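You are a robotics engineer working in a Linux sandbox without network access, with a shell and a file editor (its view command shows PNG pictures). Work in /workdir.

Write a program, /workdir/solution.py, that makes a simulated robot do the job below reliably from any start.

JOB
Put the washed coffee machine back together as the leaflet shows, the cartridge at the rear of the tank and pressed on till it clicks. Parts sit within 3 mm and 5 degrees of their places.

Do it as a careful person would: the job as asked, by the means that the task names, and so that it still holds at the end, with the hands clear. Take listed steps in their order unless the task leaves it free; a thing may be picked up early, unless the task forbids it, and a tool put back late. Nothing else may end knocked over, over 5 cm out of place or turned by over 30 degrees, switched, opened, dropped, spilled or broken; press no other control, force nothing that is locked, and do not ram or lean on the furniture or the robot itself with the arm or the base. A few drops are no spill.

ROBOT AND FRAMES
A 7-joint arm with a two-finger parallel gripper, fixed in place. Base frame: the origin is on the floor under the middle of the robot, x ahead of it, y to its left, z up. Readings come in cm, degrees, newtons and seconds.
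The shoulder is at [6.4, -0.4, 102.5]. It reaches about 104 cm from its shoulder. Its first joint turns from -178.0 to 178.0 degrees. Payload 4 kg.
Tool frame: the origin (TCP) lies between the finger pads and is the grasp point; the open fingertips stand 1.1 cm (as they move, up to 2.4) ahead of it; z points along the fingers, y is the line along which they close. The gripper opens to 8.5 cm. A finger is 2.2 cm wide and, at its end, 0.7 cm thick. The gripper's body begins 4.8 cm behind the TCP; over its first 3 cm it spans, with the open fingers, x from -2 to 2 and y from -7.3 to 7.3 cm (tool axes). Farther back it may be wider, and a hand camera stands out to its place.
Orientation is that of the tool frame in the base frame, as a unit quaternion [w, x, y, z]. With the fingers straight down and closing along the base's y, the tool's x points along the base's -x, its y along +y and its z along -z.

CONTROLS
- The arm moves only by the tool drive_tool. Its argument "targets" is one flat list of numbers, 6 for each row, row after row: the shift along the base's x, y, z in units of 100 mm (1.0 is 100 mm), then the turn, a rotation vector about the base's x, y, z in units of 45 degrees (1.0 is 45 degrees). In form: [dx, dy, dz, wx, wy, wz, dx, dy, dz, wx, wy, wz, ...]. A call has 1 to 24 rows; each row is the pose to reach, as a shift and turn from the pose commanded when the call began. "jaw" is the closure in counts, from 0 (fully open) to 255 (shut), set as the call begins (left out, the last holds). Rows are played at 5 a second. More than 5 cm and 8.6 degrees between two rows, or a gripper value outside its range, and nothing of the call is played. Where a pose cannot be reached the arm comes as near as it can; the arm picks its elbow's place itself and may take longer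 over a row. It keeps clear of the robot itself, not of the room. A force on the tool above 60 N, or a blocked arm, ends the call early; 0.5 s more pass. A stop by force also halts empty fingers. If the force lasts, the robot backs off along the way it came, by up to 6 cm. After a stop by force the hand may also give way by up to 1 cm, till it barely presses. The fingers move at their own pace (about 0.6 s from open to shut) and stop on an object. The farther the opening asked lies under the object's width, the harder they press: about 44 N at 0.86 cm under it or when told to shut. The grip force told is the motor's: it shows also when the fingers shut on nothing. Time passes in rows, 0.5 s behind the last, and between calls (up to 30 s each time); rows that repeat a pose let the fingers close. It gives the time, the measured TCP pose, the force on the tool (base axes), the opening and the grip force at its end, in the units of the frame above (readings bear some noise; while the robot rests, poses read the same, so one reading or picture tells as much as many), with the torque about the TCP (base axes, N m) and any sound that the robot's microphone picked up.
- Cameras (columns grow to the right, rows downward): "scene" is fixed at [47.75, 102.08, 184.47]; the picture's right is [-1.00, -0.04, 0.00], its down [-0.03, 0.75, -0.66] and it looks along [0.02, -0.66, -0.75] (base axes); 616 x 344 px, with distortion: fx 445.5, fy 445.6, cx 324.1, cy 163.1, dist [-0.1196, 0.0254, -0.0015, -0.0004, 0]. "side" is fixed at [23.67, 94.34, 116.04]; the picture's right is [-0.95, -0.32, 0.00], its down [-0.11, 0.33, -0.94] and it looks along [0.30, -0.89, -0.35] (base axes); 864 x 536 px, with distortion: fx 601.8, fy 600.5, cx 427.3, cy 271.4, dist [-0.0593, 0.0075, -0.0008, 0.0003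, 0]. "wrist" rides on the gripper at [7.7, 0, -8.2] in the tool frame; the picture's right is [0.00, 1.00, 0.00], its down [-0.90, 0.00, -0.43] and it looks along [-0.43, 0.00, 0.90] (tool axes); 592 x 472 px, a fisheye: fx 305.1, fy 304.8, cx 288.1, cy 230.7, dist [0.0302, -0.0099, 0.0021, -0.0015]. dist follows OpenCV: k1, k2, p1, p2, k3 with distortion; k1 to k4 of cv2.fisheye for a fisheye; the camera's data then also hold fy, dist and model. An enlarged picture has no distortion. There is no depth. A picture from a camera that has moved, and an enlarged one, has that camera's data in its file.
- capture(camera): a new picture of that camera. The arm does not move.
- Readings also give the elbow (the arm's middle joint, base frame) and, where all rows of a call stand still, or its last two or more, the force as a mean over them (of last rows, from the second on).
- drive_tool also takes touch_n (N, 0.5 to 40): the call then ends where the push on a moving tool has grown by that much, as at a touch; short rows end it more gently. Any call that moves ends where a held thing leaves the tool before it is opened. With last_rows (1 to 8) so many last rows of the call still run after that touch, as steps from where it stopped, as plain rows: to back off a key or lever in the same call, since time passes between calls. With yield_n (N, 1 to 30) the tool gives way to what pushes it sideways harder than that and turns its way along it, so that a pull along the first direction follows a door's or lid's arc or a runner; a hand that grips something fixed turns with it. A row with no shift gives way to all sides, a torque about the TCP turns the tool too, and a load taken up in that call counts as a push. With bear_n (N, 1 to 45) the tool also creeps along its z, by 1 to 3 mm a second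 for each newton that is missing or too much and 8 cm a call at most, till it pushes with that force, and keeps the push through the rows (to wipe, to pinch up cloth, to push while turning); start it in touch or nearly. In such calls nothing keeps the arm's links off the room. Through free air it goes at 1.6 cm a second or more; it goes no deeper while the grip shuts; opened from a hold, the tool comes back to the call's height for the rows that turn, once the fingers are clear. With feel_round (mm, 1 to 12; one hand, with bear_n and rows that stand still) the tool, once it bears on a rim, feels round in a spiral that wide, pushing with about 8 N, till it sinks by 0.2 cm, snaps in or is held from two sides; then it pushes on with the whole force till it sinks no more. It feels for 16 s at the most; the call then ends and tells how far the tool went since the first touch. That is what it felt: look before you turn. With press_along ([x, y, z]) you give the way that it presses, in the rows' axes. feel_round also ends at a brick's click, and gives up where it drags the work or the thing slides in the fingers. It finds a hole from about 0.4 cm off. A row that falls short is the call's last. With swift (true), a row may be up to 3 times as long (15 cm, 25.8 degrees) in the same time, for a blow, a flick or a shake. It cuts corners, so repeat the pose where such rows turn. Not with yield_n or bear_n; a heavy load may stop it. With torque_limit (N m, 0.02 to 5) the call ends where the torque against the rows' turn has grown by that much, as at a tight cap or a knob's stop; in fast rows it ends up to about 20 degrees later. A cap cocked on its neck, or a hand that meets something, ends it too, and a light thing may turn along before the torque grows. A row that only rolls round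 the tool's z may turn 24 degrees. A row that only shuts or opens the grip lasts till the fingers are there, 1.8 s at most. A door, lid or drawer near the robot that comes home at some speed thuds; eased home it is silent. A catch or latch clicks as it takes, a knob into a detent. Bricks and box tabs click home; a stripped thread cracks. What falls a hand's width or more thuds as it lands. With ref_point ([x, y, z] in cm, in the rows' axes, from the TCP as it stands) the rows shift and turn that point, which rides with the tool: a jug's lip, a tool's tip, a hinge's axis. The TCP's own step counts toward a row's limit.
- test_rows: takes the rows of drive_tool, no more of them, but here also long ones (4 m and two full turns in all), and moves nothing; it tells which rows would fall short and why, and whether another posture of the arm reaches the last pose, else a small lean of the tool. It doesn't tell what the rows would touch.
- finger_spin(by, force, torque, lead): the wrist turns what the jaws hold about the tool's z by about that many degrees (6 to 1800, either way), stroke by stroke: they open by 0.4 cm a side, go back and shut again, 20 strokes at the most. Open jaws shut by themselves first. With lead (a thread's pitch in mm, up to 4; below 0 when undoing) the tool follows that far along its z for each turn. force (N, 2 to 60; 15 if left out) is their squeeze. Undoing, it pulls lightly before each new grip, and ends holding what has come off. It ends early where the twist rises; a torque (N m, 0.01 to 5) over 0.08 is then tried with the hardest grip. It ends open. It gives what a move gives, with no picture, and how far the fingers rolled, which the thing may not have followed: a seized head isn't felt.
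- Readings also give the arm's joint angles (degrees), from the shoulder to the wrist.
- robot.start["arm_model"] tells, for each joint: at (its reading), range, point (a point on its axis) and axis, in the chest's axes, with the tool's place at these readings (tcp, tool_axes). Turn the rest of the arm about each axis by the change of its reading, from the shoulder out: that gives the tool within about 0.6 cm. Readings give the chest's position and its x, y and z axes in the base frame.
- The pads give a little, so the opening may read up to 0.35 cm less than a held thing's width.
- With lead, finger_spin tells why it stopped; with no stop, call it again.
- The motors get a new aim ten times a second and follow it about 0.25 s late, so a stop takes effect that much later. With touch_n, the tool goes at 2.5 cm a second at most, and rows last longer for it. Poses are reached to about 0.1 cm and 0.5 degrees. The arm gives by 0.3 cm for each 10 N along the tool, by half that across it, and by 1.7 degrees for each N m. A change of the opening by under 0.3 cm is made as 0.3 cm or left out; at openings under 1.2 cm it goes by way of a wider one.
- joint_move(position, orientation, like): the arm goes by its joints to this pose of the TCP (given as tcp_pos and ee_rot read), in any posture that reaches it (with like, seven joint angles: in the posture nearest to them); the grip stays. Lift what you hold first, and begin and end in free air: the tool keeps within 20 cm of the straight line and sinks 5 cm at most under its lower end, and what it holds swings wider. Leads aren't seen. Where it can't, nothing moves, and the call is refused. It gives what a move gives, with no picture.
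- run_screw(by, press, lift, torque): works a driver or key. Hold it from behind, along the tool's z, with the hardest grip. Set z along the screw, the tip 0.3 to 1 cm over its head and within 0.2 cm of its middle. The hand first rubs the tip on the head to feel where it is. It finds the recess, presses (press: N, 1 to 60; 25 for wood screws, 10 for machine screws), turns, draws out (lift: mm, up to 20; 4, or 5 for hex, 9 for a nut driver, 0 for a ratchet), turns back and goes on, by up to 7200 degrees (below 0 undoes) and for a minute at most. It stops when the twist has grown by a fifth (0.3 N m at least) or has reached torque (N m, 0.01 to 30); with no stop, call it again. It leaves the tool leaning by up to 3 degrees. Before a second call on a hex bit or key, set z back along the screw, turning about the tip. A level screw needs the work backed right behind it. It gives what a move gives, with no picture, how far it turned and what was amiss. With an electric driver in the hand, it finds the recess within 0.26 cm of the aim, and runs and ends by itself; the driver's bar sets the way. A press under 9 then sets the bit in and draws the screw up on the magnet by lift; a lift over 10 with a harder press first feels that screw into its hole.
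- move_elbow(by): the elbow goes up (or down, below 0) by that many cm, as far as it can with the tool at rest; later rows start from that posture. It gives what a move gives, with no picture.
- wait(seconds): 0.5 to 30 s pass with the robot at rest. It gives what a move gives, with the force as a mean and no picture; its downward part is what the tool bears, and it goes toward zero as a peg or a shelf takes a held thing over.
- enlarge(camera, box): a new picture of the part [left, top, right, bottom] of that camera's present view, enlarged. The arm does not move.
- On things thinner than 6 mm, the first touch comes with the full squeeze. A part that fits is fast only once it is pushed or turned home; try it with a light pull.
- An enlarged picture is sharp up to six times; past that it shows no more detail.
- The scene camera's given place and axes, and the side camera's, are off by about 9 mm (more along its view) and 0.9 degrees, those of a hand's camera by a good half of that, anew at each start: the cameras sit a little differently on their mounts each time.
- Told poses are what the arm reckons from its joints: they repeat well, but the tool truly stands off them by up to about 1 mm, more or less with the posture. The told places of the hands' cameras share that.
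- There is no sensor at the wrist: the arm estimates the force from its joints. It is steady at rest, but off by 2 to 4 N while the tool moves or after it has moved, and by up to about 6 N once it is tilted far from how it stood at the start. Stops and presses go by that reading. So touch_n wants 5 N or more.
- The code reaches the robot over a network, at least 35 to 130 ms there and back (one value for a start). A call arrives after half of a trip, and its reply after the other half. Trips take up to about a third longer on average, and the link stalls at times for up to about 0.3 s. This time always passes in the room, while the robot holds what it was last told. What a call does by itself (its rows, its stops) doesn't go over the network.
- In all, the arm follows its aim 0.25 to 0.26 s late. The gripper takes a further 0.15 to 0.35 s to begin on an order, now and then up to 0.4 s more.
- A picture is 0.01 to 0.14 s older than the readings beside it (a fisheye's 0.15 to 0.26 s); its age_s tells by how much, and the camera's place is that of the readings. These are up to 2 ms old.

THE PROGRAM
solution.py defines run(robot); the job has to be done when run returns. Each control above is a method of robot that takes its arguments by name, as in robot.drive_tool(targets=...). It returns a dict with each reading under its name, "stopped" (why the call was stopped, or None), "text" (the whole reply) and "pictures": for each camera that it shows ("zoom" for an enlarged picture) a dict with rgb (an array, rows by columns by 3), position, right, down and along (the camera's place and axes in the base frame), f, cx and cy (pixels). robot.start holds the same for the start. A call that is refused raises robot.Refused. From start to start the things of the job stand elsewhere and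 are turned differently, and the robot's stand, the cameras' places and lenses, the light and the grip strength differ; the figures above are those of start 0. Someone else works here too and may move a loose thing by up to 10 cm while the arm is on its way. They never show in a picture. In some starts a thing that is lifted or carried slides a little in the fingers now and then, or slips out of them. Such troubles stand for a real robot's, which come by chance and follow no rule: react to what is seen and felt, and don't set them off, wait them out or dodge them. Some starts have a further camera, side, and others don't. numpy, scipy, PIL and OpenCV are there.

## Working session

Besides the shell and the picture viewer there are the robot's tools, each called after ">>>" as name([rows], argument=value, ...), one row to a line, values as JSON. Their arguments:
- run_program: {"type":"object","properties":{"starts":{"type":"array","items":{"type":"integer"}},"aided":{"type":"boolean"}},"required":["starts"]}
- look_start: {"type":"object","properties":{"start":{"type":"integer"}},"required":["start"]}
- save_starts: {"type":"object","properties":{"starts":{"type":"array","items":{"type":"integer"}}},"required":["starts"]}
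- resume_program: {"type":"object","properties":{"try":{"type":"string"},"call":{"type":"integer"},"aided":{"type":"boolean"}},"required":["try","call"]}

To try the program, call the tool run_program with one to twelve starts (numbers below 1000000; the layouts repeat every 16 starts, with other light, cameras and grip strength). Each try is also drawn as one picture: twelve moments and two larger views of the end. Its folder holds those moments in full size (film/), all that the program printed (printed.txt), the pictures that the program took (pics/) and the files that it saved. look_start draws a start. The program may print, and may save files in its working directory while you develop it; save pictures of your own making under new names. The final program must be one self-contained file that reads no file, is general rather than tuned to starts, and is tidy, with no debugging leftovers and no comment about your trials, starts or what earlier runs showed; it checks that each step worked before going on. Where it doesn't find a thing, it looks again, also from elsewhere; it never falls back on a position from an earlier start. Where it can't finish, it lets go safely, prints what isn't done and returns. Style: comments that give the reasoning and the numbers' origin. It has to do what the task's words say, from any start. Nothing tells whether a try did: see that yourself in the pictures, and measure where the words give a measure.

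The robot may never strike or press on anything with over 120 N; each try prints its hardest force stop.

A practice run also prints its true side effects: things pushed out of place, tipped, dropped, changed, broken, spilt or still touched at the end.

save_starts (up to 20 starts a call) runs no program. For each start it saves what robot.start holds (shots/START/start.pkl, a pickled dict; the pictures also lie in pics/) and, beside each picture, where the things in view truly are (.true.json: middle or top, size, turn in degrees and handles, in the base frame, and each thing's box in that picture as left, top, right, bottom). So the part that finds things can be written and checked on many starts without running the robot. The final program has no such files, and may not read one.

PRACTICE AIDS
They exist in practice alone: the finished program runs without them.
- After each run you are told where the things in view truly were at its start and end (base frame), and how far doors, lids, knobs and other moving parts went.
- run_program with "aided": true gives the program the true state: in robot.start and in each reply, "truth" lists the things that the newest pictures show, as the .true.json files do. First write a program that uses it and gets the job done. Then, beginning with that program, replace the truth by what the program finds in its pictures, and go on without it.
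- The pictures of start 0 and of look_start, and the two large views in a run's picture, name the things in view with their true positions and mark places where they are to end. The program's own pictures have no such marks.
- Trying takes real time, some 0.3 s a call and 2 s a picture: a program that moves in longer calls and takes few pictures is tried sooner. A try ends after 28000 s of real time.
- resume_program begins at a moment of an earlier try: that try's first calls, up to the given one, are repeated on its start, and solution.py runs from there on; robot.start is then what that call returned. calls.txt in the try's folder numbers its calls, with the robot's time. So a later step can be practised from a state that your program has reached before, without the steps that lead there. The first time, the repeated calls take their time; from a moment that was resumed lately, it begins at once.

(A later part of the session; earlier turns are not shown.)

```bash
cd /workdir && cat dev/spy.py && cat lg && cat dev/show.py && ls runs/015_start0 && du -sh runs/015_start0 && df -h /workdir | tail -1
```

```text
import pickle, time as _time, traceback
np.set_printoptions(suppress=True, precision=2, linewidth=200)
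class Spy:
    def __init__(s, r):
        s.r = r; s.start = r.start; s.Refused = r.Refused; s.n = 0; s.t = r.start.get('time_s', 0)
        s.things = {t['name']: t for t in r.start.get('truth', []) or []}; s.fresh = set(); s.log = open('log.txt', 'w'); s.depth = 0
    def say(s, *a):
        _print(f'[{s.n:4d} {s.t:6.1f}]', ' ' * s.depth + ' '.join(str(x) for x in a), file=s.log, flush=True)
    def __getattr__(s, k):
        f = getattr(s.r, k)
        def g(**kw):
            try: rep = f(**kw)
            except Exception as e:
                s.n += 1; s.say('REFUSED', k, e); raise
            s.n += 1; s.t = rep.get('time_s', s.t)
            if rep.get('truth') and k in ('enlarge', 'capture'):
                s.fresh = {t['name'] for t in rep['truth']}
                for t in rep['truth']: s.things[t['name']] = t
            if k not in ('enlarge', 'capture'):
                o = {a: b for a, b in kw.items() if a not in ('targets', 'position', 'orientation', 'like')}
                snd = [(a, b) for a, b in rep.items() if 'sound' in a or 'hear' in a]
                s.say('.', k[:5], len(kw.get('targets', [])) // 6, o or '', np.array(rep['tcp_pos']), 'F', np.array(rep.get('mean force', rep['contact_force'])), 'w', rep['gripper_width'],
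                      'q', np.round(rep['joint angles']).astype(int), rep['stopped'] or '', snd or '')
                if rep.get('heard') and rep['heard'] != 'snap': print('HEARD', s.n, rep['heard'], JOB.held)
            return rep
        return g
SPY = None; JOB = None; SHOTS = []
def errors(names):
    out = []
    tp = truth_poses([t for n, t in SPY.things.items() if n in SPY.fresh])
    for n in names:
        pose = JOB.in_hand()[0][1] if n == JOB.held else JOB.scene.poses.get(n)
        if pose is None or n not in tp or n in ('leaflet', 'block'): continue
        m = PARTS[n].model; t = [t for t in SPY.things.values() if TRUTH_NAMES.get(t['name']) == n][0]
        d = apply(pose, m.middle + (n == 'machine') * np.array([0, 0.2, -0.125])) - t['centre']; k = PARTS[n].turns
        yaw = (heading(pose[:3, 0]) - t['yaw'] + 180 / k) % (360 / k) - 180 / k if k else 0
        out.append(f"{n}: d{d} yaw {yaw:.1f} tilt {angle_between(pose[:3, 2], Z):.1f}/{t.get('tilt', 0)}")
    return '; '.join(out)
def state():
    return dict(poses={k: v.copy() for k, v in JOB.scene.poses.items()}, bases=dict(JOB.scene.bases), table=JOB.scene.table.copy(), mount=JOB.camera.mount.copy(), held=JOB.held, grip=JOB.grip,
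                width=JOB.width, lost=dict(JOB.lost), n=SPY.n, t=SPY.t, tool=JOB.arm.pose, angles=JOB.arm.angles, opening=JOB.arm.opening,
                extra={k: copy.deepcopy(v) for k, v in vars(JOB).items() if k not in ('arm', 'scene', 'camera', 'held', 'grip', 'width', 'lost')}, things=dict(SPY.things), fresh=set(SPY.fresh))
def traced(cls, name, after=None, keep=False):
    f = getattr(cls, name)
    def g(self, *a, **kw):
        SPY.say('>', name, *[x for x in a if isinstance(x, str)]); SPY.depth += 1; t = _time.process_time()
        if keep: SHOTS.append(dict(kind='state', what=name, args=[x for x in a if isinstance(x, str)], **state()))
        try: r = f(self, *a, **kw)
        except Exception as e:
            SPY.depth -= 1; SPY.say('<!', name, repr(e)); raise
        SPY.depth -= 1
        if after: SPY.say('<', name, after(self, r, *a), f'({_time.process_time() - t:.1f}s)')
        return r
    setattr(cls, name, g)
def describe(pl):
    out = []
    for st, g in pl.path:
        w = st.cost[:, g].argmin(); T = st.tool(w, g)
        out.append(f"{st.base or 't'}[{angle_between(T[:3,2],-Z):.0f}{'r%d'%st.ways[w][1] if st.ways[w][1] else ''}{'f%.1f'%st.ways[w][2] if st.ways[w][2] else ''} c{st.cost[w,g]:.1f}]")
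    gs = [g for _, g in pl.path[::2]]
    return ' '.join(out) + ' grips ' + ' '.join(f'{apply(pl.grips[g],(0,0,fingertip(pl.widths[g])))}a{heading(pl.grips[g][:3,1]):.0f}w{pl.widths[g]:.1f}/c{pl.costs[g]:.1f}' for g in gs)
_fit = fit
def fit(views, guesses, others, *a, **kw):
    before = [g.pose.copy() for g in guesses]
    _fit(views, guesses, others, *a, **kw)
    names = {id(p.model): n for n, p in PARTS.items()}
    for g, b in zip(guesses, before):
        m = g.bodies[0][0]
        SPY.say('fit', names.get(id(m)), f'sup {g.support:.2f} n {g.count} moved', apply(g.pose, m.middle) - apply(b, m.middle), rotvec(g.pose @ inv(b)))
_view = Camera.view
def view(self, *a):
    v = _view(self, *a)
    if SHOTS and 'after' not in SHOTS[-1]: pass
    SHOTS.append(dict(state(), kind='view', jpg=cv2.imencode('.png', v.rgb)[1], told=v.told, f=v.f, centre=v.centre))
    SPY.say('view', SPY.n); return v
Camera.view = view
_init = Job.__init__
def init(self, robot):
    global JOB
    JOB = self; _init(self, robot)
Job.__init__ = init
traced(Planner, 'next_step', lambda s, r, *a: describe(s))
traced(Job, 'survey', lambda s, r: 'mount ' + str(s.camera.mount[:3, 3]) + str(rotvec(s.camera.mount)) + f' h {s.scene.height:.2f} lost {list(s.lost)}')
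for _n in ('take', 'put'): traced(Job, _n, lambda s, r, n, *a: errors([n, 'machine']), True)
for _n in ('refit', 'line_up', 'measure', 'sits', 'tell_ends', 'find', 'find_in_holder', 'settle'): traced(Job, _n, lambda s, r, n, *a: f'{r} ' + errors(dict.fromkeys([n, PARTS[n].carrier] if s.held == n else [n])))
traced(Job, 'refit_held', lambda s, r, *a: f'{r} ' + errors([s.held]))
for _n in ('lower', 'press'): traced(Job, _n, lambda s, r, *a: r)
for _n in ('travel', 'calibrate', 'let_go', 'review', 'straighten'): traced(Job, _n)
def verdict():
    """true end places against the seats (needs aided)"""
    if not SPY.things: return ''
    for cam in ('wrist', 'scene'): SPY.capture(camera=cam)
    T = {TRUTH_NAMES.get(k): t for k, t in SPY.things.items()}
    m = T['machine']; M = shift(m['centre']) @ turn(Z, m['yaw']) @ shift(-PARTS['machine'].model.middle - [0, 0.2, -0.125]); out = []
    for n in ORDER:
        p = PARTS[n]; t = T.get(n)
        if t is None: out.append(n + ' ?'); continue
        d = apply(inv(M), t['centre']) - apply(p.seat, p.model.middle); k = p.turns
        yaw = (t['yaw'] - m['yaw'] + 180 / k) % (360 / k) - 180 / k if k else 0
        if np.linalg.norm(d) > 0.22 or abs(yaw) > 2.5 or t.get('tilt', 0) > 2: out.append(f"{n} {d} yaw {yaw:.0f} tilt {t.get('tilt')}")
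    return 'OFF: ' + '; '.join(out)
_print = print
def print(*a):
    if SPY: SPY.say('PRINT', *a)
    _print(f'[{SPY.n}]' if SPY else '', *a)
_run = run
def run(robot):
    global SPY
    SPY = Spy(robot)
    try:
        if 'RESUME' in globals():
            first = pickle.loads(RESUME); SPY.start = first['start']; st = first['state']; SPY.n = st['n']; SPY.things = st['things']
            def survey(self):
                self.arm.note(SPY.drive_tool(targets=[0.0] * 6)); self.scene.poses, self.scene.bases = st['poses'], st['bases']; self.scene.table[:] = st['table']; self.camera.mount = st['mount']
                self.held, self.grip, self.width, self.lost = st['held'], st['grip'], st['width'], st['lost']; vars(self).update(st['extra'])
            Job.survey = survey
        _run(SPY)
    except Exception:
        SPY.say(traceback.format_exc()); print(traceback.format_exc()[-400:])
    finally:
        if JOB is not None and hasattr(JOB, 'lost'): SHOTS.append(dict(kind='state', what='end', args=[], **state()))
        pickle.dump(dict(shots=SHOTS, start={k: v for k, v in SPY.start.items()}), open('shots.pkl', 'wb'))
        try: print(verdict())
        except Exception as e: print('verdict', repr(e))
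        print('calls', SPY.n, 'time', SPY.t, 'cpu', round(_time.process_time()))
#!/bin/sh
# lg RUN FROM TO [pattern to drop] : log lines between these calls
awk -v a=$2 -v b=$3 '{n=substr($0,2,4)+0; if (n>=a && n<=b) print}' /workdir/runs/$1*/log.txt | grep -Ev "${4:-^$}" | sed 's/stopped in row \([0-9]*\): the force on the tool changed.*/TOUCH@\1/; s/  */ /g' | cut -c1-${W:-190}
"""show.py RUN n1 n2 ... : views (by call number) with the scene as believed just after them"""
from data import *
import argparse
ap=argparse.ArgumentParser(); ap.add_argument('run'); ap.add_argument('n',nargs='+'); ap.add_argument('-c',type=int,default=3); ap.add_argument('-s',type=int,default=500); ap.add_argument('-b',action='store_true'); ap.add_argument('-p',action='store_true')
def loadrun(run):
    run=glob.glob(f'/workdir/runs/{run}*')[0] if not os.path.isdir(f'/workdir/runs/{run}') else f'/workdir/runs/{run}'
    return pickle.load(open(run+'/shots.pkl','rb'))
def getview(d,n):
    i=[k for k,s in enumerate(d['shots']) if s['kind']=='view' and s['n']==n][0]; s=d['shots'][i]; nx=d['shots'][min(i+1,len(d['shots'])-1)]
    cam=Cam(); cam.table=nx['table']; cam.mount=nx['mount']
    return mkview(dict(s,rgb=cv2.imdecode(s['jpg'],1)),cam),s,nx
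def bodies_of(st,tool):
    b=[(PARTS[k].model,p) for k,p in st['poses'].items()]
    if st['held']: b.append((PARTS[st['held']].model,tool@inv(st['grip'])))
    return b
if __name__=='__main__':
    a=ap.parse_args(); d=loadrun(a.run); ns=[]
    for x in a.n:
        if '-' in x: lo,hi=map(int,x.split('-')); ns+=[s['n'] for s in d['shots'] if s['kind']=='view' and lo<=s['n']<=hi]
        else: ns.append(int(x))
    ims=[]
    for n in ns:
        v,s,nx=getview(d,n); st=s if a.b or nx['held']!=s['held'] else nx
        b=[x for x in bodies_of(st,v.tool) if v.nears(x)]
        im=draw(v,[] if a.p else b,size=a.s); cv2.putText(im,str(n),(5,20),0,.6,(255,255,0),2); ims.append(im)
    sheet(ims,min(a.c,len(ims)))
calls.txt
film
film.png
log.txt
pics
printed.txt
shots.pkl
solution.py
236M	runs/015_start0
/dev/vda        252G  3.5G   78G   5% /
```

```bash
cd /workdir && cat src/c_vision.py
```

```text
from b_parts import *


# ----------------------------------------------------------------------------------------
# Pictures.
# ----------------------------------------------------------------------------------------
def camera_pose(picture):
    return frame(picture['position'], picture['right'], picture['down'], picture['along'])


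def lens_pixels(picture, points):
    """Where points, given in the camera's frame, fall in a picture that has lens distortion."""
    matrix = np.array([[picture['f'], 0, picture['cx']], [0, picture['fy'], picture['cy']], [0, 0, 1]])
    project = cv2.fisheye.projectPoints if picture['model'] == 'fisheye' else cv2.projectPoints
    points = np.ascontiguousarray(points, float).reshape(-1, 1, 3)
    return project(points, np.zeros(3), np.zeros(3), matrix, np.array(picture['dist'], float))[0][:, 0]


def sample(image, uv):
    """The image's values at the pixel positions in an array of rows by columns by 2."""
    uv = uv.astype(np.float32)
    return cv2.remap(image, uv[..., 0], uv[..., 1], cv2.INTER_LINEAR, borderMode=cv2.BORDER_REPLICATE)


def tones(rgb):
    """Log brightness, redness and blueness. A change of light or exposure only shifts these."""
    r, g, b = np.moveaxis(np.log(cv2.GaussianBlur(rgb.astype(np.float32), (0, 0), 1.0) + 8), -1, 0)
    return np.stack([(r + g + b) / 3, r - g, b - g], -1)


# How much the bare table varies in those three within a picture.
TABLE_SPREAD = np.array([0.22, 0.025, 0.035], np.float32)


def table_likeness(tone, table):
    return np.exp(-0.5 * np.sum(((tone - table) / TABLE_SPREAD) ** 2, -1))


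def table_tone(tone):
    """The commonest of the light ones among these tones: the floor and most parts are darker."""
    tone = tone[::len(tone) // 600 + 1]
    tone = tone[tone[:, 0] > np.percentile(tone[:, 0], 85) - 0.5]
    like = table_likeness(tone[:, None], tone)
    weights = like[like.sum(1).argmax()]
    return weights @ tone / weights.sum()


def find_table(pictures, hand):
    """The table's frame: the rectangle of its size that covers most of what has its colour.
    That is the commonest light colour within reach, on the side where the hand starts."""
    span = np.arange(-170, 171.0)
    x, y = np.meshgrid(span, span)
    ground = np.stack([x, y, np.full_like(x, TABLE_HEIGHT)], -1)
    in_reach = (np.abs(np.hypot(x, y) - 70) < 25) & (np.abs(wrap(heading((x, y)) - heading(hand))) < 50)
    evidence = np.zeros(x.shape, np.float32)
    for picture in pictures:
        local = apply(inv(camera_pose(picture)), ground)
        uv = lens_pixels(picture, local).reshape(*x.shape, 2)
        seen = (local[..., 2] > 0.6 * np.linalg.norm(local, axis=-1)) & np.all(
            (uv > 0) & (uv < picture['rgb'].shape[1::-1]), -1)
        tone = sample(tones(picture['rgb']), uv)
        # Things hide parts of the table, so another colour tells less than its own does.
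        evidence += seen * (table_likeness(tone, table_tone(tone[seen & in_reach])) - 0.15)
    best = (-np.inf, None)
    for yaw in range(0, 180, 2):
        turned = cv2.getRotationMatrix2D((170, 170), yaw, 1)
        cover = cv2.blur(cv2.warpAffine(evidence, turned, x.shape), tuple(2 * TABLE_HALF.astype(int) + 1))
        _, score, _, spot = cv2.minMaxLoc(cover)
        if score > best[0]:
            middle = cv2.invertAffineTransform(turned) @ [*spot, 1] - 170
            best = (score, shift(*middle, TABLE_HEIGHT) @ turn(Z, yaw))
    table = best[1]
    return table if table[:2, 1] @ table[:2, 3] > 0 else table @ turn(Z, 180)


class Camera:
    """The wrist camera. `mount` is how it truly sits against its told pose; see `fit`."""

    def __init__(self, robot, tool, table):
        self.robot, self.lens, self.table = robot, robot.start['pictures']['wrist'], table
        self.on_tool = inv(tool) @ camera_pose(self.lens)
        self.mount = np.eye(4)

    def view(self, tool, opening, middle, radius):
        """An enlarged picture of the ball round `middle`, as far as the camera sees it."""
        local = apply(inv(tool @ self.on_tool), middle)
        size = np.array(self.lens['rgb'].shape[1::-1])
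        half = np.clip(self.lens['f'] * np.arctan2(radius, np.linalg.norm(local)), 45, size[1] / 2 - 1)
        centre = np.clip(lens_pixels(self.lens, local)[0], half, size - half)
        box = [int(v) for v in (*(centre - half), *(centre + half))]
        picture = self.robot.enlarge(camera='wrist', box=box)['pictures']['zoom']
        return View(picture, self, tool, opening)


class View:
    """A picture without distortion, with the pose and opening that the hand had."""

    def __init__(self, picture, camera, tool, opening):
        self.rgb, self.camera, self.tool, self.maps = picture['rgb'], camera, tool, {}
        # The camera's told place is off against the TCP's by a millimetre or two that doesn't turn
        # with the hand, so it is reckoned from the TCP.
        self.told, self.f = camera_pose(picture), picture['f']
        self.told[:3, 3] = apply(tool, camera.on_tool[:3, 3])
        self.centre = np.array([picture['cx'], picture['cy']])
        self.size = np.array(self.rgb.shape[1::-1])
        self.fingers = finger_model(round(opening, 1))

    @property
    def pose(self):
        return self.told @ self.camera.mount

    def light(self):
        """Log brightness makes edges in shade and in light alike; the offset holds the grain down."""
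        return np.log(self.rgb.astype(np.float32) / 255 + 0.12)

    def tone(self):
        """The picture's tones less those of the table in it."""
        tone = tones(self.rgb)
        uv = np.stack(np.meshgrid(*[np.arange(4, size, 8) for size in self.size]), -1).reshape(-1, 2)
        table = self.camera.table
        spots = apply(inv(table), self.point_at(uv, table[2, 3]))
        uv = uv[np.all(np.abs(spots[:, :2]) < TABLE_HALF, 1)] if np.mean(np.abs(spots[:, :2]) < TABLE_HALF) > 0.6 else uv
        return tone - table_tone(tone[uv[:, 1], uv[:, 0]]).astype(np.float32)

    def point_at(self, uv, height):
        """Where the rays through these pixels reach that height."""
        pose = self.pose
        rays = (uv - self.centre) / self.f @ pose[:3, :2].T + pose[:3, 2]
        return pose[:3, 3] + rays * (height - pose[2, 3]) / np.minimum(rays[..., 2:], -1e-3)

    def nears(self, body, more=0.0):
        """Whether the ball round a body, made larger by `more`, reaches into the picture."""
        middle = apply(body[1], body[0].middle)
        scale = self.scale(middle)
        off = np.abs(self.pixels(middle) - self.size / 2) - self.size / 2
        return scale < self.f / 3 and off.max() < (body[0].reach + more) * scale

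    def pixels(self, points):
        local = apply(inv(self.pose), points)
        return local[..., :2] / np.maximum(local[..., 2:], 1e-3) * self.f + self.centre

    def scale(self, point):
        """Pixels to a centimetre at that point."""
        return self.f / max(apply(inv(self.pose), point)[2], 1e-3)

    def shows(self, points, bodies=()):
        """Which points are in the picture, and behind neither a finger nor a body (model, pose)."""
        uv = self.pixels(points)
        seen = np.all((uv > 3) & (uv < self.size - 4), 1)
        for model, pose in [(self.fingers, self.tool), *bodies]:
            back = inv(pose)
            seen[seen] = ~model.hides(apply(back, self.pose[:3, 3]), apply(back, points[seen]))
        return seen

    def edges(self, body, others):
        """The body's visible edges, a point every 5 pixels: points and directions in its own frame."""
        model, pose = body
        middle = apply(pose, model.middle)
        contour = model.contour(apply(inv(pose), self.pose[:3, 3]), max(5 / self.scale(middle), model.reach / 60))
        seen = self.shows(apply(pose, contour['points']), [other for other in others if other is not body])
        return {key: value[seen] for key, value in contour.items()}

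    def steps_across(self, uv, normals, reach):
        """The six strongest steps in colour along each normal: where (pixels), and how clear (0 to 1)."""
        offsets = np.arange(-reach, reach + 1.0)
        lines = uv[:, None] + offsets[:, None] * normals[:, None]
        beside = normals[:, None, ::-1] * [-1, 1]
        profile = sum(sample(self.light, lines + k * beside) for k in range(-2, 3)) / 5
        slope = np.linalg.norm(gaussian_filter1d(profile, 0.9, axis=1, order=1), axis=2)
        a, b, c = slope[:, :-2], slope[:, 1:-1], slope[:, 2:]
        peaks = np.where((b > a) & (b >= c), b, 0)
        places = offsets[1:-1] + np.clip(0.5 * (a - c) / np.minimum(a - 2 * b + c, -1e-9), -0.5, 0.5)
        best = np.argsort(-peaks, 1)[:, :6]
        return np.take_along_axis(places, best, 1), np.take_along_axis(peaks, best, 1)


# ----------------------------------------------------------------------------------------
# Fitting a model's edges to pictures.
# ----------------------------------------------------------------------------------------
# The slope of log brightness, per pixel, at which an edge counts half: twice that of the grain.
FAINT_EDGE = 0.03
# A thing that is there has 0.6 to 0.9 of its edges borne out, a wrong guess mostly under 0.45.
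GOOD, SURE, SEEN = 0.68, 0.58, 0.45


class Guess:
    """Bodies (model, pose) that move as one, and how far they may be off: `give` holds cm and
    degrees along and about the axes of the frame `about`. `fit` corrects the poses, and sets
    `support` to the share of their edges that the pictures bear out."""

    def __init__(self, bodies, give, about):
        self.bodies, self.give, self.about = list(bodies), np.array(give, float), about
        self.motion, self.support, self.count = np.eye(4), 0.0, 0

    @property
    def pose(self):
        return self.bodies[0][1]

    def move(self, motion):
        self.bodies = [(model, motion @ pose) for model, pose in self.bodies]
        self.about, self.motion = motion @ self.about, motion @ self.motion


def fit(views, guesses, others, spread=0.5, calibrate=False):
    """Moves the guesses till their edges lie on those in the pictures; `others` may hide them.
    `spread` is how far from its model edge a picture edge is looked for at first (cm). With
    `calibrate`, which takes views from several sides, the camera's mount and the height that
    all the guesses stand at are corrected too."""
    camera = views[0].camera
    # The mount is said to be off by about 0.5 cm and 0.5 degrees.
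    give = np.concatenate([guess.give for guess in guesses] + [calibrate * np.r_[[0.6] * 6, 2.0]])
    weights, total = 1 / np.maximum(give, 1e-4) ** 2, np.zeros(len(give))
    for step, width in enumerate(np.geomspace(spread, 0.04, 4 + int(4 * spread ** 0.5 * (1 + calibrate)))):
        if step % 2 == 0:
            bodies = [body for guess in guesses for body in guess.bodies] + others
            edges = [(view, g, b, view.edges(body, bodies)) for view in views
                     for g, guess in enumerate(guesses) for b, body in enumerate(guess.bodies) if view.nears(body)]
        rows = []
        for view, g, b, edge in edges:
            if len(edge['points']) > 3:
                own, common, *found = edge_rows(view, guesses[g].bodies[b][1], edge, guesses[g].about, width)
                slopes = np.zeros((len(own), len(give)))
                slopes[:, 6 * g:6 * g + 6], slopes[:, -7:] = own, common
                rows.append((slopes, *found, np.full(len(own), g)))
        if not rows:
            return
        slopes, offsets, strength, widths, owner = (np.concatenate(column) for column in zip(*rows))
        clear = strength ** 2 / (strength ** 2 + FAINT_EDGE ** 2)
        change = np.zeros(len(give))
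        for _ in range(4):
            # Each point weighs the steps near it, strong ones more, against having no edge at all.
            nearness = np.exp(-0.5 * ((offsets - (slopes @ change)[:, None]) / widths[:, None]) ** 2)
            belief = clear * (1 + np.minimum(strength / 0.1, 2)) * nearness
            belief /= belief.sum(1, keepdims=True) + 0.15
            # Neighbouring points share their errors, so ten of them count as one.
            weighted = slopes.T / widths ** 2 / 10
            change = np.linalg.solve(weighted * belief.sum(1) @ slopes + np.diag(weights),
                                     weighted @ np.sum(belief * offsets, 1) - weights * total)
        total += change
        borne_out = np.max(clear * nearness ** 0.5, 1)
        for g, guess in enumerate(guesses):
            guess.move(shift(0, 0, change[-1]) @ guess.about @ twist(change[6 * g:6 * g + 6]) @ inv(guess.about))
            guess.count = np.sum(owner == g)
            # A few points prove little: ten without an edge are counted in.
            guess.support = borne_out[owner == g].sum() / (guess.count + 10)
        if calibrate:
            camera.mount = camera.mount @ twist(change[-7:-1])


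def refine(views, guess, others, spread):
    """The best of several fits of a guess. The first keeps to the nearest edges, as a wide search
    may slide onto a neighbouring line; the others have to do clearly better. While the fit is
    poor, more are begun to either side along each way that the guess may give."""
    steps = [sign * 1.5 * guess.give * axis for axis in np.eye(6)[guess.give > 0.1] for sign in (-1, 1)]
    best = None
    for count, (step, width) in enumerate([(np.zeros(6), 0.12), (np.zeros(6), spread)] + [(s, 0.25) for s in steps]):
        if count > 1 and best.support > GOOD:
            break
        trial = copy.copy(guess)
        trial.move(guess.about @ twist(step) @ inv(guess.about))
        fit(views, [trial], others, width)
        if best is None or trial.support > best.support + 0.03:
            best = trial
    return best


def edge_rows(view, pose, edge, about, width):
    """For each edge point: how it moves across its edge with its body's pose, and with the mount
    and the height; the steps found across it (cm), their strengths, and the width they count in."""
    points = apply(pose, edge['points'])
    uv = view.pixels(points)
    tangent = unit(view.pixels(points + 0.01 * edge['tangent'] @ pose[:3, :3].T) - uv)
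    normals = tangent[:, ::-1] * [-1, 1]
    local = apply(inv(view.pose), points)
    scale = view.f / local[:, 2]
    offsets, strength = view.steps_across(uv, normals, min(int(3 * width * scale.mean()) + 4, 120))
    across = np.column_stack([normals, -np.sum(normals * local[:, :2], 1) / local[:, 2]])
    turned = across @ (inv(about) @ view.pose)[:3, :3].T
    own = np.hstack([turned, np.radians(np.cross(apply(inv(about), points), turned))])
    common = np.column_stack([-across, -np.radians(np.cross(local, across)), across @ view.pose[2, :3]])
    return own, common, offsets / scale[:, None], strength, np.maximum(width, 1 / scale)


# ----------------------------------------------------------------------------------------
# Searching pictures for a part.
# ----------------------------------------------------------------------------------------
# The parts' colours as ranges of the three tones less the table's, from pictures in varied light.
COLOURS = {
    'dark': [(-9, -0.6), (-0.09, 0.02), (-0.02, 0.2)],
    'brown': [(-9, -0.5), (0.08, 0.55), (-0.4, 0.02)],
    'gold': [(-9, 9), (0.05, 0.7), (-9, -0.45)],
    'red': [(-1.5, 9), (0.22, 9), (-0.15, 0.15)],
    'blue': [(-1.5, 9), (-9, -0.16), (0.2, 9)],
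    'teal': [(-1.1, -0.3), (-0.25, -0.06), (0.03, 0.2)],
    'glass': [(-0.7, -0.1), (-0.14, -0.03), (0.0, 0.08)],
    'steel': [(-0.9, 9), (-0.06, 0.005), (0.025, 0.13)],
    'white': [(-0.7, 9), (-0.035, 0.005), (0.025, 0.08)],
    'paper': [(-1.5, 9), (-0.06, 0.03), (0.025, 0.13)],
}
DIRECTIONS = 8
# A search covers tiles of this many cells to either side; a cell is a 22nd of the part's reach.
TILE = 20


def colour_match(tone, colour):
    """1 inside the colour's ranges, falling to 0 a little outside them."""
    low, high = np.array(COLOURS[colour], np.float32).T
    outside = np.maximum(low - tone, tone - high) / np.array([0.25, 0.03, 0.02], np.float32)
    return np.clip(1 - outside.max(-1), 0, 1)


def colour_support(views, body, others):
    """The share of the body's visible surface that has its colour in the pictures."""
    model, pose = body
    points, face = model.surface(300)
    points, matches = apply(pose, points), [np.zeros(3)]
    for view in filter(lambda view: view.nears(body), views):
        seen = model.facing(apply(inv(pose), view.pose[:3, 3]))[face]
        seen[seen] = view.shows(points[seen], [body, *others])
        tone = sample(view.tone, view.pixels(points)[None])[0]
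        matches += [colour_match(tone[seen & (model.colours[face] == colour)], colour)
                    for colour in set(model.colours)]
    return float(np.concatenate(matches).mean())


def feature_maps(view, level):
    """The picture, shrunk by 2 ** (level / 2), as maps of how well each spot suits an edge of
    each direction, each colour, and the lack of each colour (0 to 100)."""
    if level not in view.maps:
        size = tuple(np.round(view.size / 2 ** (level / 2)).astype(int))
        light = cv2.resize(view.light, size, interpolation=cv2.INTER_AREA)
        gx, gy = (cv2.Sobel(light, cv2.CV_32F, *order) / 8 for order in ((1, 0), (0, 1)))
        power = np.sum(gx ** 2 + gy ** 2, -1)
        maps = []
        for angle in np.arange(DIRECTIONS) * np.pi / DIRECTIONS:
            share = np.sum((gx * np.cos(angle) + gy * np.sin(angle)) ** 2, -1) / (power + 1e-9)
            edge = cv2.dilate(share ** 3 * power / (power + (1.5 * FAINT_EDGE) ** 2), np.ones((3, 3)))
            # Where there are edges all round, as in print, one more means little.
            maps.append(edge - 0.5 * cv2.blur(edge, (15, 15)))
        tone = cv2.resize(view.tone, size, interpolation=cv2.INTER_AREA)
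        colours = [colour_match(tone, colour) for colour in COLOURS]
        maps = (100 * np.clip(maps + colours + [1 - colour for colour in colours], 0, 1)).astype(np.uint8)
        view.maps[level] = np.pad(maps, ((0, 0), (2 * TILE + 1,) * 2, (2 * TILE + 1,) * 2), constant_values=20)
    return view.maps[level]


@functools.lru_cache(maxsize=None)
def template(model, direction):
    """A model as seen from a direction: 64 edge points, their directions, and 48 points for
    colour with their maps' numbers, the last 16 of them just outside the outline."""
    eye = model.middle + 6 * model.reach * unit(direction)
    contour = model.contour(eye, model.reach / 25)
    points, face = model.surface(400)
    seen = model.facing(eye)[face] & ~model.hides(eye, points)
    beside = contour['points'] + contour['out'] * model.reach / 8
    free = ~model.hides(eye, beside + model.reach * unit(beside - eye) * 2)

    def evenly(among, count):
        return np.flatnonzero(among)[np.linspace(0, np.sum(among) - 1, count).astype(int)]

    edge, inside, outside = evenly(np.ones(len(free)), 64), evenly(seen, 32), evenly(free, 16)
    maps = [DIRECTIONS + list(COLOURS).index(model.colours[f]) for f in np.r_[face[inside], contour['face'][outside]]]
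    return (contour['points'][edge], contour['tangent'][edge], np.concatenate([points[inside], beside[outside]]),
            np.array(maps) + len(COLOURS) * (np.arange(48) >= 32))


def match_tile(view, model, poses, cell):
    """Slides the pictures of a model at these poses over a tile. Returns the best score and pose."""
    middle = apply(poses[0], model.middle)
    level = max(0, round(2 * np.log2(cell * view.scale(middle))))
    maps, zoom = feature_maps(view, level), 2 ** (level / 2)
    sights = np.einsum('nji,j->ni', poses[:, :3, :3], unit(view.pose[:3, 3] - middle))
    points, tangents, spots, spot_maps = (np.array(column) for column in zip(
        *[template(model, tuple(np.round(3 * sight))) for sight in sights]))

    def pixels(local):
        return view.pixels(local @ poses[:, :3, :3].transpose(0, 2, 1) + poses[:, None, :3, 3])

    run = pixels(points + 0.01 * tangents) - pixels(points)
    edge_maps = np.round(np.arctan2(run[..., 0], -run[..., 1]) / np.pi * DIRECTIONS).astype(int) % DIRECTIONS
    windows = np.lib.stride_tricks.sliding_window_view(maps, (2 * TILE + 1,) * 2, axis=(1, 2))
    corner = np.round((pixels(np.concatenate([points, spots], 1)) + 0.5) / zoom + TILE + 0.5).astype(int)
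    corner = np.clip(corner, 0, np.array(windows.shape[2:0:-1]) - 1)
    scores = windows[np.hstack([edge_maps, spot_maps]), corner[..., 1], corner[..., 0]].sum(1, dtype=np.uint16)
    best, row, column = np.unravel_index(scores.argmax(), scores.shape)
    found = view.point_at(view.pixels(middle) + zoom * (np.array([column, row]) - TILE), middle[2])
    return scores.max() / 100 / corner.shape[1], shift(found - middle) @ poses[best]


def search(views, part, rests, around, radius, table):
    """Rough poses of a part resting on the table within the radius, the best first."""
    model = part.model
    cell = max(model.reach / 22, 0.17)
    pitch = 1.8 * TILE * cell
    span = np.arange(-np.ceil(radius / pitch - 0.5), np.ceil(radius / pitch - 0.5) + 1) * pitch
    found = []
    for rest in rests:
        # Turning an upright part by a turn that leaves it the same shows nothing new.
        turns = part.turns if abs(rest[2, 2]) > 0.99 else 1
        turned = np.array([turn(Z, yaw) @ rest for yaw in (np.arange(0, 360 / turns, 7.5) if turns else [0])])
        for x, y in itertools.product(span, span):
            spot = apply(inv(table), around)[:2] + (x, y)
            if np.hypot(x, y) < radius + pitch / 2 and np.all(np.abs(spot) < TABLE_HALF + pitch / 4):
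                poses = shift(apply(table, (*spot, 0))) @ turned
                middle = apply(poses[0], model.middle)
                found += [match_tile(view, model, poses, cell) for view in views
                          if view.nears((model, poses[0]), pitch / 2 - model.reach)
                          and view.scale(middle) * cell > 0.7]
    return [pose for _, pose in sorted(found, key=lambda match: -match[0])]
```

```bash
cd /workdir && cat src/b_parts.py
```

```text
from a_geometry import *


# ----------------------------------------------------------------------------------------
# The parts. All sizes were measured by laying these shapes over close-up pictures, to about
# half a millimetre. A part's z runs up from its underside as it sits in the machine. The
# machine's x runs from its tower to its hot plate; its front, with the switch, faces -y.
# ----------------------------------------------------------------------------------------
class Site:
    """A place to grip: the point between the pads, the line along which they close and the
    width there. `cost` is what it is worse by than the part's best site."""

    def __init__(self, point, across, width, cost=0.0):
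        self.point, self.across, self.width, self.cost = np.array(point, float), unit(across), width, cost


class Part:
    """A model with what is needed to find, hold and fit it.

    downs:   roughly the directions (own axes) on which it can rest, the usual one first
    steady:  on how many of those it may be set down
    turns:   in how many turns about its z it is the same; 0 for a round part
    seat:    its place in the machine's frame
    carrier: the thing that it has to fit closely there
    depth:   how far it has to come straight down onto its seat
    rim:     how high over its seat it stops if it misses that
    fall:    how far it may slide by itself, if the hand has no room to go along
    play:    how far it can shift (cm), lean and turn (degrees) in its seat
    mark:    for a part whose ends look much alike, the colour that tells them apart
    """

    def __init__(self, solids, hull=None, downs=(-Z,), steady=1, turns=1, seat=(0, 0, 0), carrier='machine',
                 depth=0.0, rim=None, fall=0.0, play=(0.1, 1, 1.5), mark=None, sites=()):
        self.model, self.turns, self.play, self.mark, self.sites = Model(solids, hull), turns, play, mark, sites
        self.seat, self.carrier, self.steady = shift(seat), carrier, steady
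        self.depth, self.rim, self.fall = depth, rim or depth, fall
        self.rests = [self.rest(unit(down)) for down in downs]

    def rest(self, down):
        """Its pose on the face of its convex hull that is nearest to `down`, centred on the origin."""
        normals = ConvexHull(self.model.points).equations[:, :3]
        down = normals[np.argmax(normals @ down)]
        axis = np.cross(down, -Z)
        pose = turn(unit(axis) if np.linalg.norm(axis) > 1e-6 else X, angle_between(down, -Z))
        points = apply(pose, self.model.points)
        middle = (points.min(0) + points.max(0)) / 2
        return shift(-middle[0], -middle[1], -points[:, 2].min()) @ pose

    def likenesses(self):
        """The turns about its z that leave it the same; every 15 degrees for a round part."""
        return np.array([turn(Z, a) for a in np.linspace(0, 360, self.turns or 24, endpoint=False)])


def radial(angle):
    return turn(Z, angle)[:3, 0]


TOWER, POST, PLATE = shift(-8.5, 0, 0), shift(-3, 0, 0), shift(5, 0, 0)
SCOOP_SOCKET = shift(-2.2, -5.2, 0)
BOWL = shift(0, 0, 7.7) @ turn(X, 90)
JUG_HANDLE = [(4.2, 0, 7.3), (6.6, 0, 7.31), (7.6, 0, 6.6), (7.69, 0, 5.5), (7.41, 0, 2.0)]
# The holes of the drying block. The tube's, once it is free, takes the scoop's handle with room to spare.
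BLOCK_HOLES = {'pipe': shift(-7, 0, 0.4), 'tube': shift(0, 0, 0.4), 'scoop': shift(0, 0, 0.4)}
BLOCK_DEPTH = 2.8
# The leaflet is an A3 sheet that leans back, printed with five by three frames.
SHEET = shift(0, -7.5, 0.45) @ turn(X, 60)

PARTS = {
    'machine': Part([
        Box(12.5, 7, (0.25, 2.65), 'dark', 0.45),
        Box(3.6, 6.2, (2.25, 11), 'steel', 0.4, TOWER),
        *walls(3.0, 5.6, (11, 11.88), 0.5, 'dark', 0.15, TOWER),
        Box((-4.9, -1.4), 2.4, (2.25, 14), 'dark', 0.2),
        Box(0.7, 1.5, (13.6, 17), 'steel', 0.2, POST),
        ring(4.75, 5.3, 2.65, 3.1, 'dark', PLATE),
        Lathe([(0.46, 2.65), (0.9, 2.65), (0.9, 5.55), (0.55, 5.55), (0.46, 5.46)], 'dark', SCOOP_SOCKET),
        Box((-10, -7.8), (-7.4, -6.9), (0.7, 1.7), 'red', 0.1)]),
    'block': Part([
        Box(9.5, 3, (0, 0.42), 'white'), Box(9.5, 2, (0.3, 3.2), 'white')], turns=2),
    'leaflet': Part(
        [Box((x - 4, x + 4), (y + 0.05, y + 8.67), (-0.1, 0), 'paper', 0, SHEET)
         for x in np.arange(-2, 3) * 8.1 for y in 0.75 + np.arange(3) * 8.72]
        + [Box(21, (0, 29.7), (-0.4, -0.05), 'paper', 0, SHEET)],
        hull=[Box(21, (-0.5, 29.7), (-1, 0.5), place=SHEET), Box(21, (0, 11), (0, 13))], downs=()),

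    'tank': Part(
        [*walls(2.65, 5.25, (0, 10), 0.25, 'teal', 0.12), Box(2.7, 5.3, (0.01, 0.35), 'teal'),
         Lathe([(0.65, 0.35), (1.05, 0.35), (1.05, 2.5), (0.8, 2.5), (0.65, 2.35)], 'dark'),
         rod(0.6, 0.35, 1.2, 'white', 0.12, shift(0, 3.2, 0))],
        downs=(-Z, X, -X, Y, -Y, Z), seat=(-8.5, 0, 11), depth=0.9, play=(0.1, 0, 1), mark='white',
        sites=[Site((0, 0, 9.2), X, 5.8)]
        + [Site((0, y, z), X, 5.8, 1.0) for y in (-3.5, 3.5) for z in (9.2, 5, 1.5)]
        + [Site((0, y, 9.2), Y, 0.25, 2.5) for y in (-5.375, 5.375)]
        + [Site((x, 0, 9.2), X, 0.25, 2.5) for x in (-2.775, 2.775)]),
    'cartridge': Part(
        [rod(1.3, 0, 5.17, 'white', 0.19), rod(0.65, 5.0, 8.7, 'blue', 0.1)],
        downs=(X, -Z), steady=2, turns=0, seat=(-8.5, 3.2, 11.35), carrier='tank', depth=9.7, play=(0.03, 5, 0),
        sites=[Site((0, 0, 8.1), Y, 1.3), Site((0, 0, 6.8), Y, 1.3, 0.5),
               Site((0, 0, 4.2), Y, 2.6), Site((0, 0, 2.8), Y, 2.6)]),
    'pipe': Part(
        [rod(0.6, 0, 11.7, 'steel', 0.15)],
        downs=(X,), turns=0, seat=(-8.5, 0, 11.35), carrier='tank', depth=9.7, rim=2.15, play=(0.05, 3, 0),
        sites=[Site((0, 0, 11), Y, 1.2), Site((0, 0, 8.5), Y, 1.2, 0.5), Site((0, 0, 6), Y, 1.2, 0.5)]),
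    'tank lid': Part(
        [Box(2.9, 5.5, (0.55, 0.83), 'dark'), Box(2.52, 5.13, (0, 0.55), 'dark'),
         ring(0.73, 1.0, 0.55, 0.831, 'dark')]
        + [Box(0.58, (s * 2.23, s * 4.58), (0.6, 2.44), 'dark', 0.16) for s in (-1, 1)],
        downs=(-Z, Z, (0.57, 0, 0.82)), turns=2, seat=(-8.5, 0, 20.45), carrier='tank', depth=2.7, rim=0.55,
        play=(0.13, 0, 1.5),
        sites=[Site((0, 3.4, 2.0), X, 1.16), Site((0, 3.4, 2.0), Y, 2.35, 1.0),
               Site((0, 3.5, 0.69), X, 5.8, 3.0)]),
    'jug': Part(
        [Lathe([(0, 0), (4.6, 0), (4.6, 5.16), (3.7, 7.15), (0, 7.15)], 'glass'),
         ring(3.63, 3.73, 7.19, 7.96, 'dark'), Box((3.7, 4.28), 0.58, (6.84, 7.87), 'dark')]
        + [rod(0.58, 0, np.linalg.norm(np.subtract(b, a)), 'dark', 0, along(a, b))
           for a, b in zip(JUG_HANDLE, JUG_HANDLE[1:])],
        downs=(-Z, Z, (0.52, 0.85, 0), (0.52, -0.85, 0)), seat=(5, 0, 2.65), depth=1.0, rim=0.45,
        play=(0.15, 0, 5),
        sites=[Site((0, 0, 7.65), radial(a), 7.46, abs(a - 90) / 100) for a in range(30, 151, 15)]
        + [Site((6.9, 0, 6.9), Y, 1.16, 3.0), Site((7.6, 0, 4), Y, 1.16, 3.0)]),
    'jug lid': Part(
        [Lathe([(0.56, 0), (3.09, 0), (3.09, 0.75), (3.8, 0.75), (3.8, 1.1), (1.6, 1.1), (1.6, 2.2),
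                (0.72, 2.2), (0.56, 2.04)], 'dark')],
        downs=(-Z, Z, (0.45, 0, 0.89)), turns=0, seat=(5, 0, 9.9), depth=0.8, play=(0.4, 0, 0),
        sites=[Site((0, 0, 1.9), Y, 3.2), Site((0, 0, 0.92), Y, 7.6, 3.0), Site((3.0, 0, 0.55), Z, 1.1, 3.0)]),
    'tube': Part(
        [rod(0.49, 0, 7.56, 'red', 0.1),
         Lathe([(0.39, 7.56), (1.1, 7.56), (1.1, 8.5), (0.7, 8.5), (0.39, 8.23)], 'red')],
        downs=((1, 0, -0.08), Z), turns=0, seat=(5, 0, 4.55), carrier='jug lid', depth=7.6, fall=1.0,
        sites=[Site((0, 0, 8.3), Y, 2.2), Site((0, 0, 5.2), Y, 0.98, 0.5)]),
    'bracket': Part(
        [*walls(0.74, 1.55, (0, 2.78), 0.37, 'dark'), Box((1.1, 4.5), 1.57, (0, 0.79), 'dark'),
         Lathe([(3.11, 0), (4.3, 0), (4.3, 0.79), (3.23, 0.79), (3.11, 0.67)], 'dark', shift(8, 0, 0))],
        downs=(-Z, (0.18, 0, 1), (-0.3, 1, 0), (-0.3, -1, 0)), seat=(-3, 0, 14), depth=3.0,
        sites=[Site((0, 0, 2.1), Y, 3.84), Site((0, 0, 2.1), X, 2.22, 0.5), Site((2.6, 0, 0.55), Y, 3.14, 1.5)]
        + [Site((8, 0, 0.55) + 3.7 * radial(a), radial(a), 1.3, 3.0) for a in range(-135, 136, 45)]
        + [Site((8, 0, 0.4) + 3.7 * radial(a), Z, 0.79, 3.0) for a in (-90, 0, 90)]),
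    # The bracket sags by a degree on its post, so what it carries sits 0.13 cm low.
    'basket': Part(
        [Lathe([(0, 0), (2.79, 0), (3.02, 1.42), (3.73, 1.42), (4.51, 6), (4.21, 6), (3.46, 1.7),
                (2.7, 1.7), (2.7, 0.41), (0, 0.41)], 'brown')],
        downs=(-Z, Z, (1, 0, -0.17)), turns=0, seat=(5, 0, 13.27), carrier='bracket', depth=1.6,
        # Flat pads on the curved wall stand 0.15 cm wider than it is thick.
        sites=[Site((4.2, 0, 5.5), (0.986, 0, -0.168), 0.45), Site((0, 0, 0.8), Y, 5.85, 2.0)]),
    'mesh': Part(
        [Lathe([(0, 0), (2.2, 0), (3.54, 4.31), (3.7, 4.31), (3.7, 4.61), (3.45, 4.61), (2.1, 0.22),
                (0, 0.22)], 'gold'),
         rod(0.29, 0.2, 3.1, 'dark'), rod(0.7, 3.02, 4.72, 'dark', 0.1)],
        downs=(-Z, Z, (1, 0, -0.35)), turns=0, seat=(5, 0, 13.67), carrier='basket', depth=5.7, rim=1.3,
        sites=[Site((0, 0, 4.3), Y, 1.4), Site((0, 0, 4.46), Y, 7.4, 2.0),
               Site((3.35, 0, 4.2), (0.955, 0, -0.297), 0.5, 3.0)]),
    'basket lid': Part(
        [Lathe([(0.7, 0), (3.9, 0), (3.9, 0.59), (4.6, 0.59), (4.6, 0.8), (1.18, 0.88), (1.18, 3.7),
                (0.83, 3.7), (0.7, 3.57)], 'dark')],
        downs=(-Z, (0.64, 0, 0.77), Z), turns=0, seat=(5, 0, 18.68), depth=0.7, rim=0.6, play=(0.3, 1, 0),
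        sites=[Site((0, 0, 3.1), Y, 2.36), Site((3.6, 0, 0.4), Z, 0.8, 3.0)]),
    # The scoop stands on the tip of its handle with the bowl open to the front.
    'scoop': Part(
        [rod(0.4, 0, 6.56, 'white', 0.1), Lathe([(0, -0.9), (1.1, -0.9), (1.6, 0.9), (0, 0.9)], 'white', BOWL)],
        downs=(-Y, Y, (1, 0.28, -0.16), (-1, 0.28, -0.16)), steady=2, seat=(-2.2, -5.2, 2.65), depth=3.0, fall=2.0,
        play=(0.06, 3, 8),
        sites=[Site((0, 0, 8.75), Y, 1.8)]
        + [Site((0, 0, z), across, 0.8, 0.5 + (z < 3)) for z in (1.0, 2.0, 3.0, 3.8, 4.6) for across in (X, Y)]),
    'outlet arm': Part(
        [Box((-1.03, 14.56), 1.0, (1.18, 2.4), 'steel', 0.25), ring(0.65, 1.07, 0, 1.18, 'dark'),
         Lathe([(0, 0), (0.52, 0), (0.52, 0.57), (1.06, 0.57), (1.06, 1.18), (0, 1.18)], 'red', shift(13.5, 0, 0))],
        downs=(-Z, Z, Y, -Y), seat=(-8.5, 0, 21.9), carrier='pipe', depth=1.3, mark='red',
        sites=[Site((x, 0, 2.0), Y, 2.0, abs(x - 6.75) / 6) for x in (2.5, 6.75, 11)]
        + [Site((6.75, 0, 1.79), Z, 1.22, 1.0)]),
}
PARTS['leaflet'].rests = [np.eye(4)]

# The leaflet's steps. Its last picture shows both the scoop and the outlet arm.
ORDER = ['tank', 'cartridge', 'pipe', 'tank lid', 'jug', 'jug lid', 'tube', 'bracket', 'basket', 'mesh',
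         'basket lid', 'scoop', 'outlet arm']

# The table's top is 120 x 70 cm. Its frame lies in the middle of the top, y away from the robot.
TABLE_HALF = np.array([60.0, 35.0])
TABLE_HEIGHT = 74.0
TABLE_TOP = Model([Box(*TABLE_HALF, (-0.01, 0))])


# ----------------------------------------------------------------------------------------
# The hand, in the tool's frame: the gripper's linkage, its body, the camera and the wrist.
# ----------------------------------------------------------------------------------------
FULL_OPENING = 8.5


def fingertip(opening):
    """How far the fingertips stand ahead of the TCP: they swing on links of 5.75 cm."""
    return np.sqrt(5.75 ** 2 - (opening / 2 - 0.57) ** 2) - 3.3


def hand_solids(opening):
    half, tip, share = opening / 2, fingertip(opening), opening / FULL_OPENING
    knuckle, heel = (half + 0.75, tip - 4.45), (half + 2.55, tip - 5.1)
    elbow = (5.55 + 0.9 * share, -6.4 - 2.4 * share)

    def link(a, b, length, width, thickness):
        place = shift(0, *np.add(a, b) / 2) @ turn(X, np.degrees(np.arctan2(a[0] - b[0], b[1] - a[1])))
        return Box(width, thickness, length / 2 + thickness, place=place)

    finger = [Box(1.1, (half, half + 0.7), (tip - 3.75, tip)),
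              Box(1.1, (half + 0.4, half + 1.3), (tip - 4.2, tip - 0.65)),
              link(knuckle, heel, 1.9, 1.5, 0.65), link((1.32, -7.75), knuckle, 5.75, 1.95, 0.65),
              link(heel, elbow, 4.6, 1.5, 0.8), link(elbow, (3.06, -8.35), 3.2, 1.5, 0.9)]
    other = [Box(*box.half, place=turn(Z, 180) @ box.place) for box in finger]
    return finger + other + [Box(2.0, 2.2, (-8.9, -4.9)), Box((-5.3, -3), 1.6, (-12, -8)),
                             Box((3, 9.8), 1.3, (-11.6, -8.2)), Box((3, 7.7), 4.6, (-16.2, -13.6))]


@functools.lru_cache(maxsize=None)
def finger_model(opening):
    """The fingers, which hide things from the wrist camera."""
    return Model(hand_solids(opening)[:12])


@functools.lru_cache(maxsize=None)
def hand_balls(opening):
    """Balls (x, y, z, radius) that fill the hand and the wrist, for quick tests against things."""
    half, tip = opening / 2, fingertip(opening)
    # Balls leave corners out, so those of the fingertips are added as points.
    balls = [(x, s * y, tip, 0) for x in (-1.1, 1.1) for y in (half + 0.1, half + 0.7) for s in (-1, 1)]
    for box in hand_solids(opening):
        radius = box.half.min()
        spans = [np.linspace(-h, h, 1 + int(np.ceil(h / radius - 1e-6))) for h in box.half - radius]
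        centres = apply(box.place, np.stack(np.meshgrid(*spans), -1).reshape(-1, 3))
        # The larger bodies are known less exactly than the fingers and get some room to spare.
        balls += [(*centre, radius + 0.3 * (radius > 1)) for centre in centres]
    balls += [(0, 0, -11.2, 4.3)] + [(0, 0, z, 4.8) for z in np.arange(-14.5, -33, -4)]
    return np.array(balls)
```

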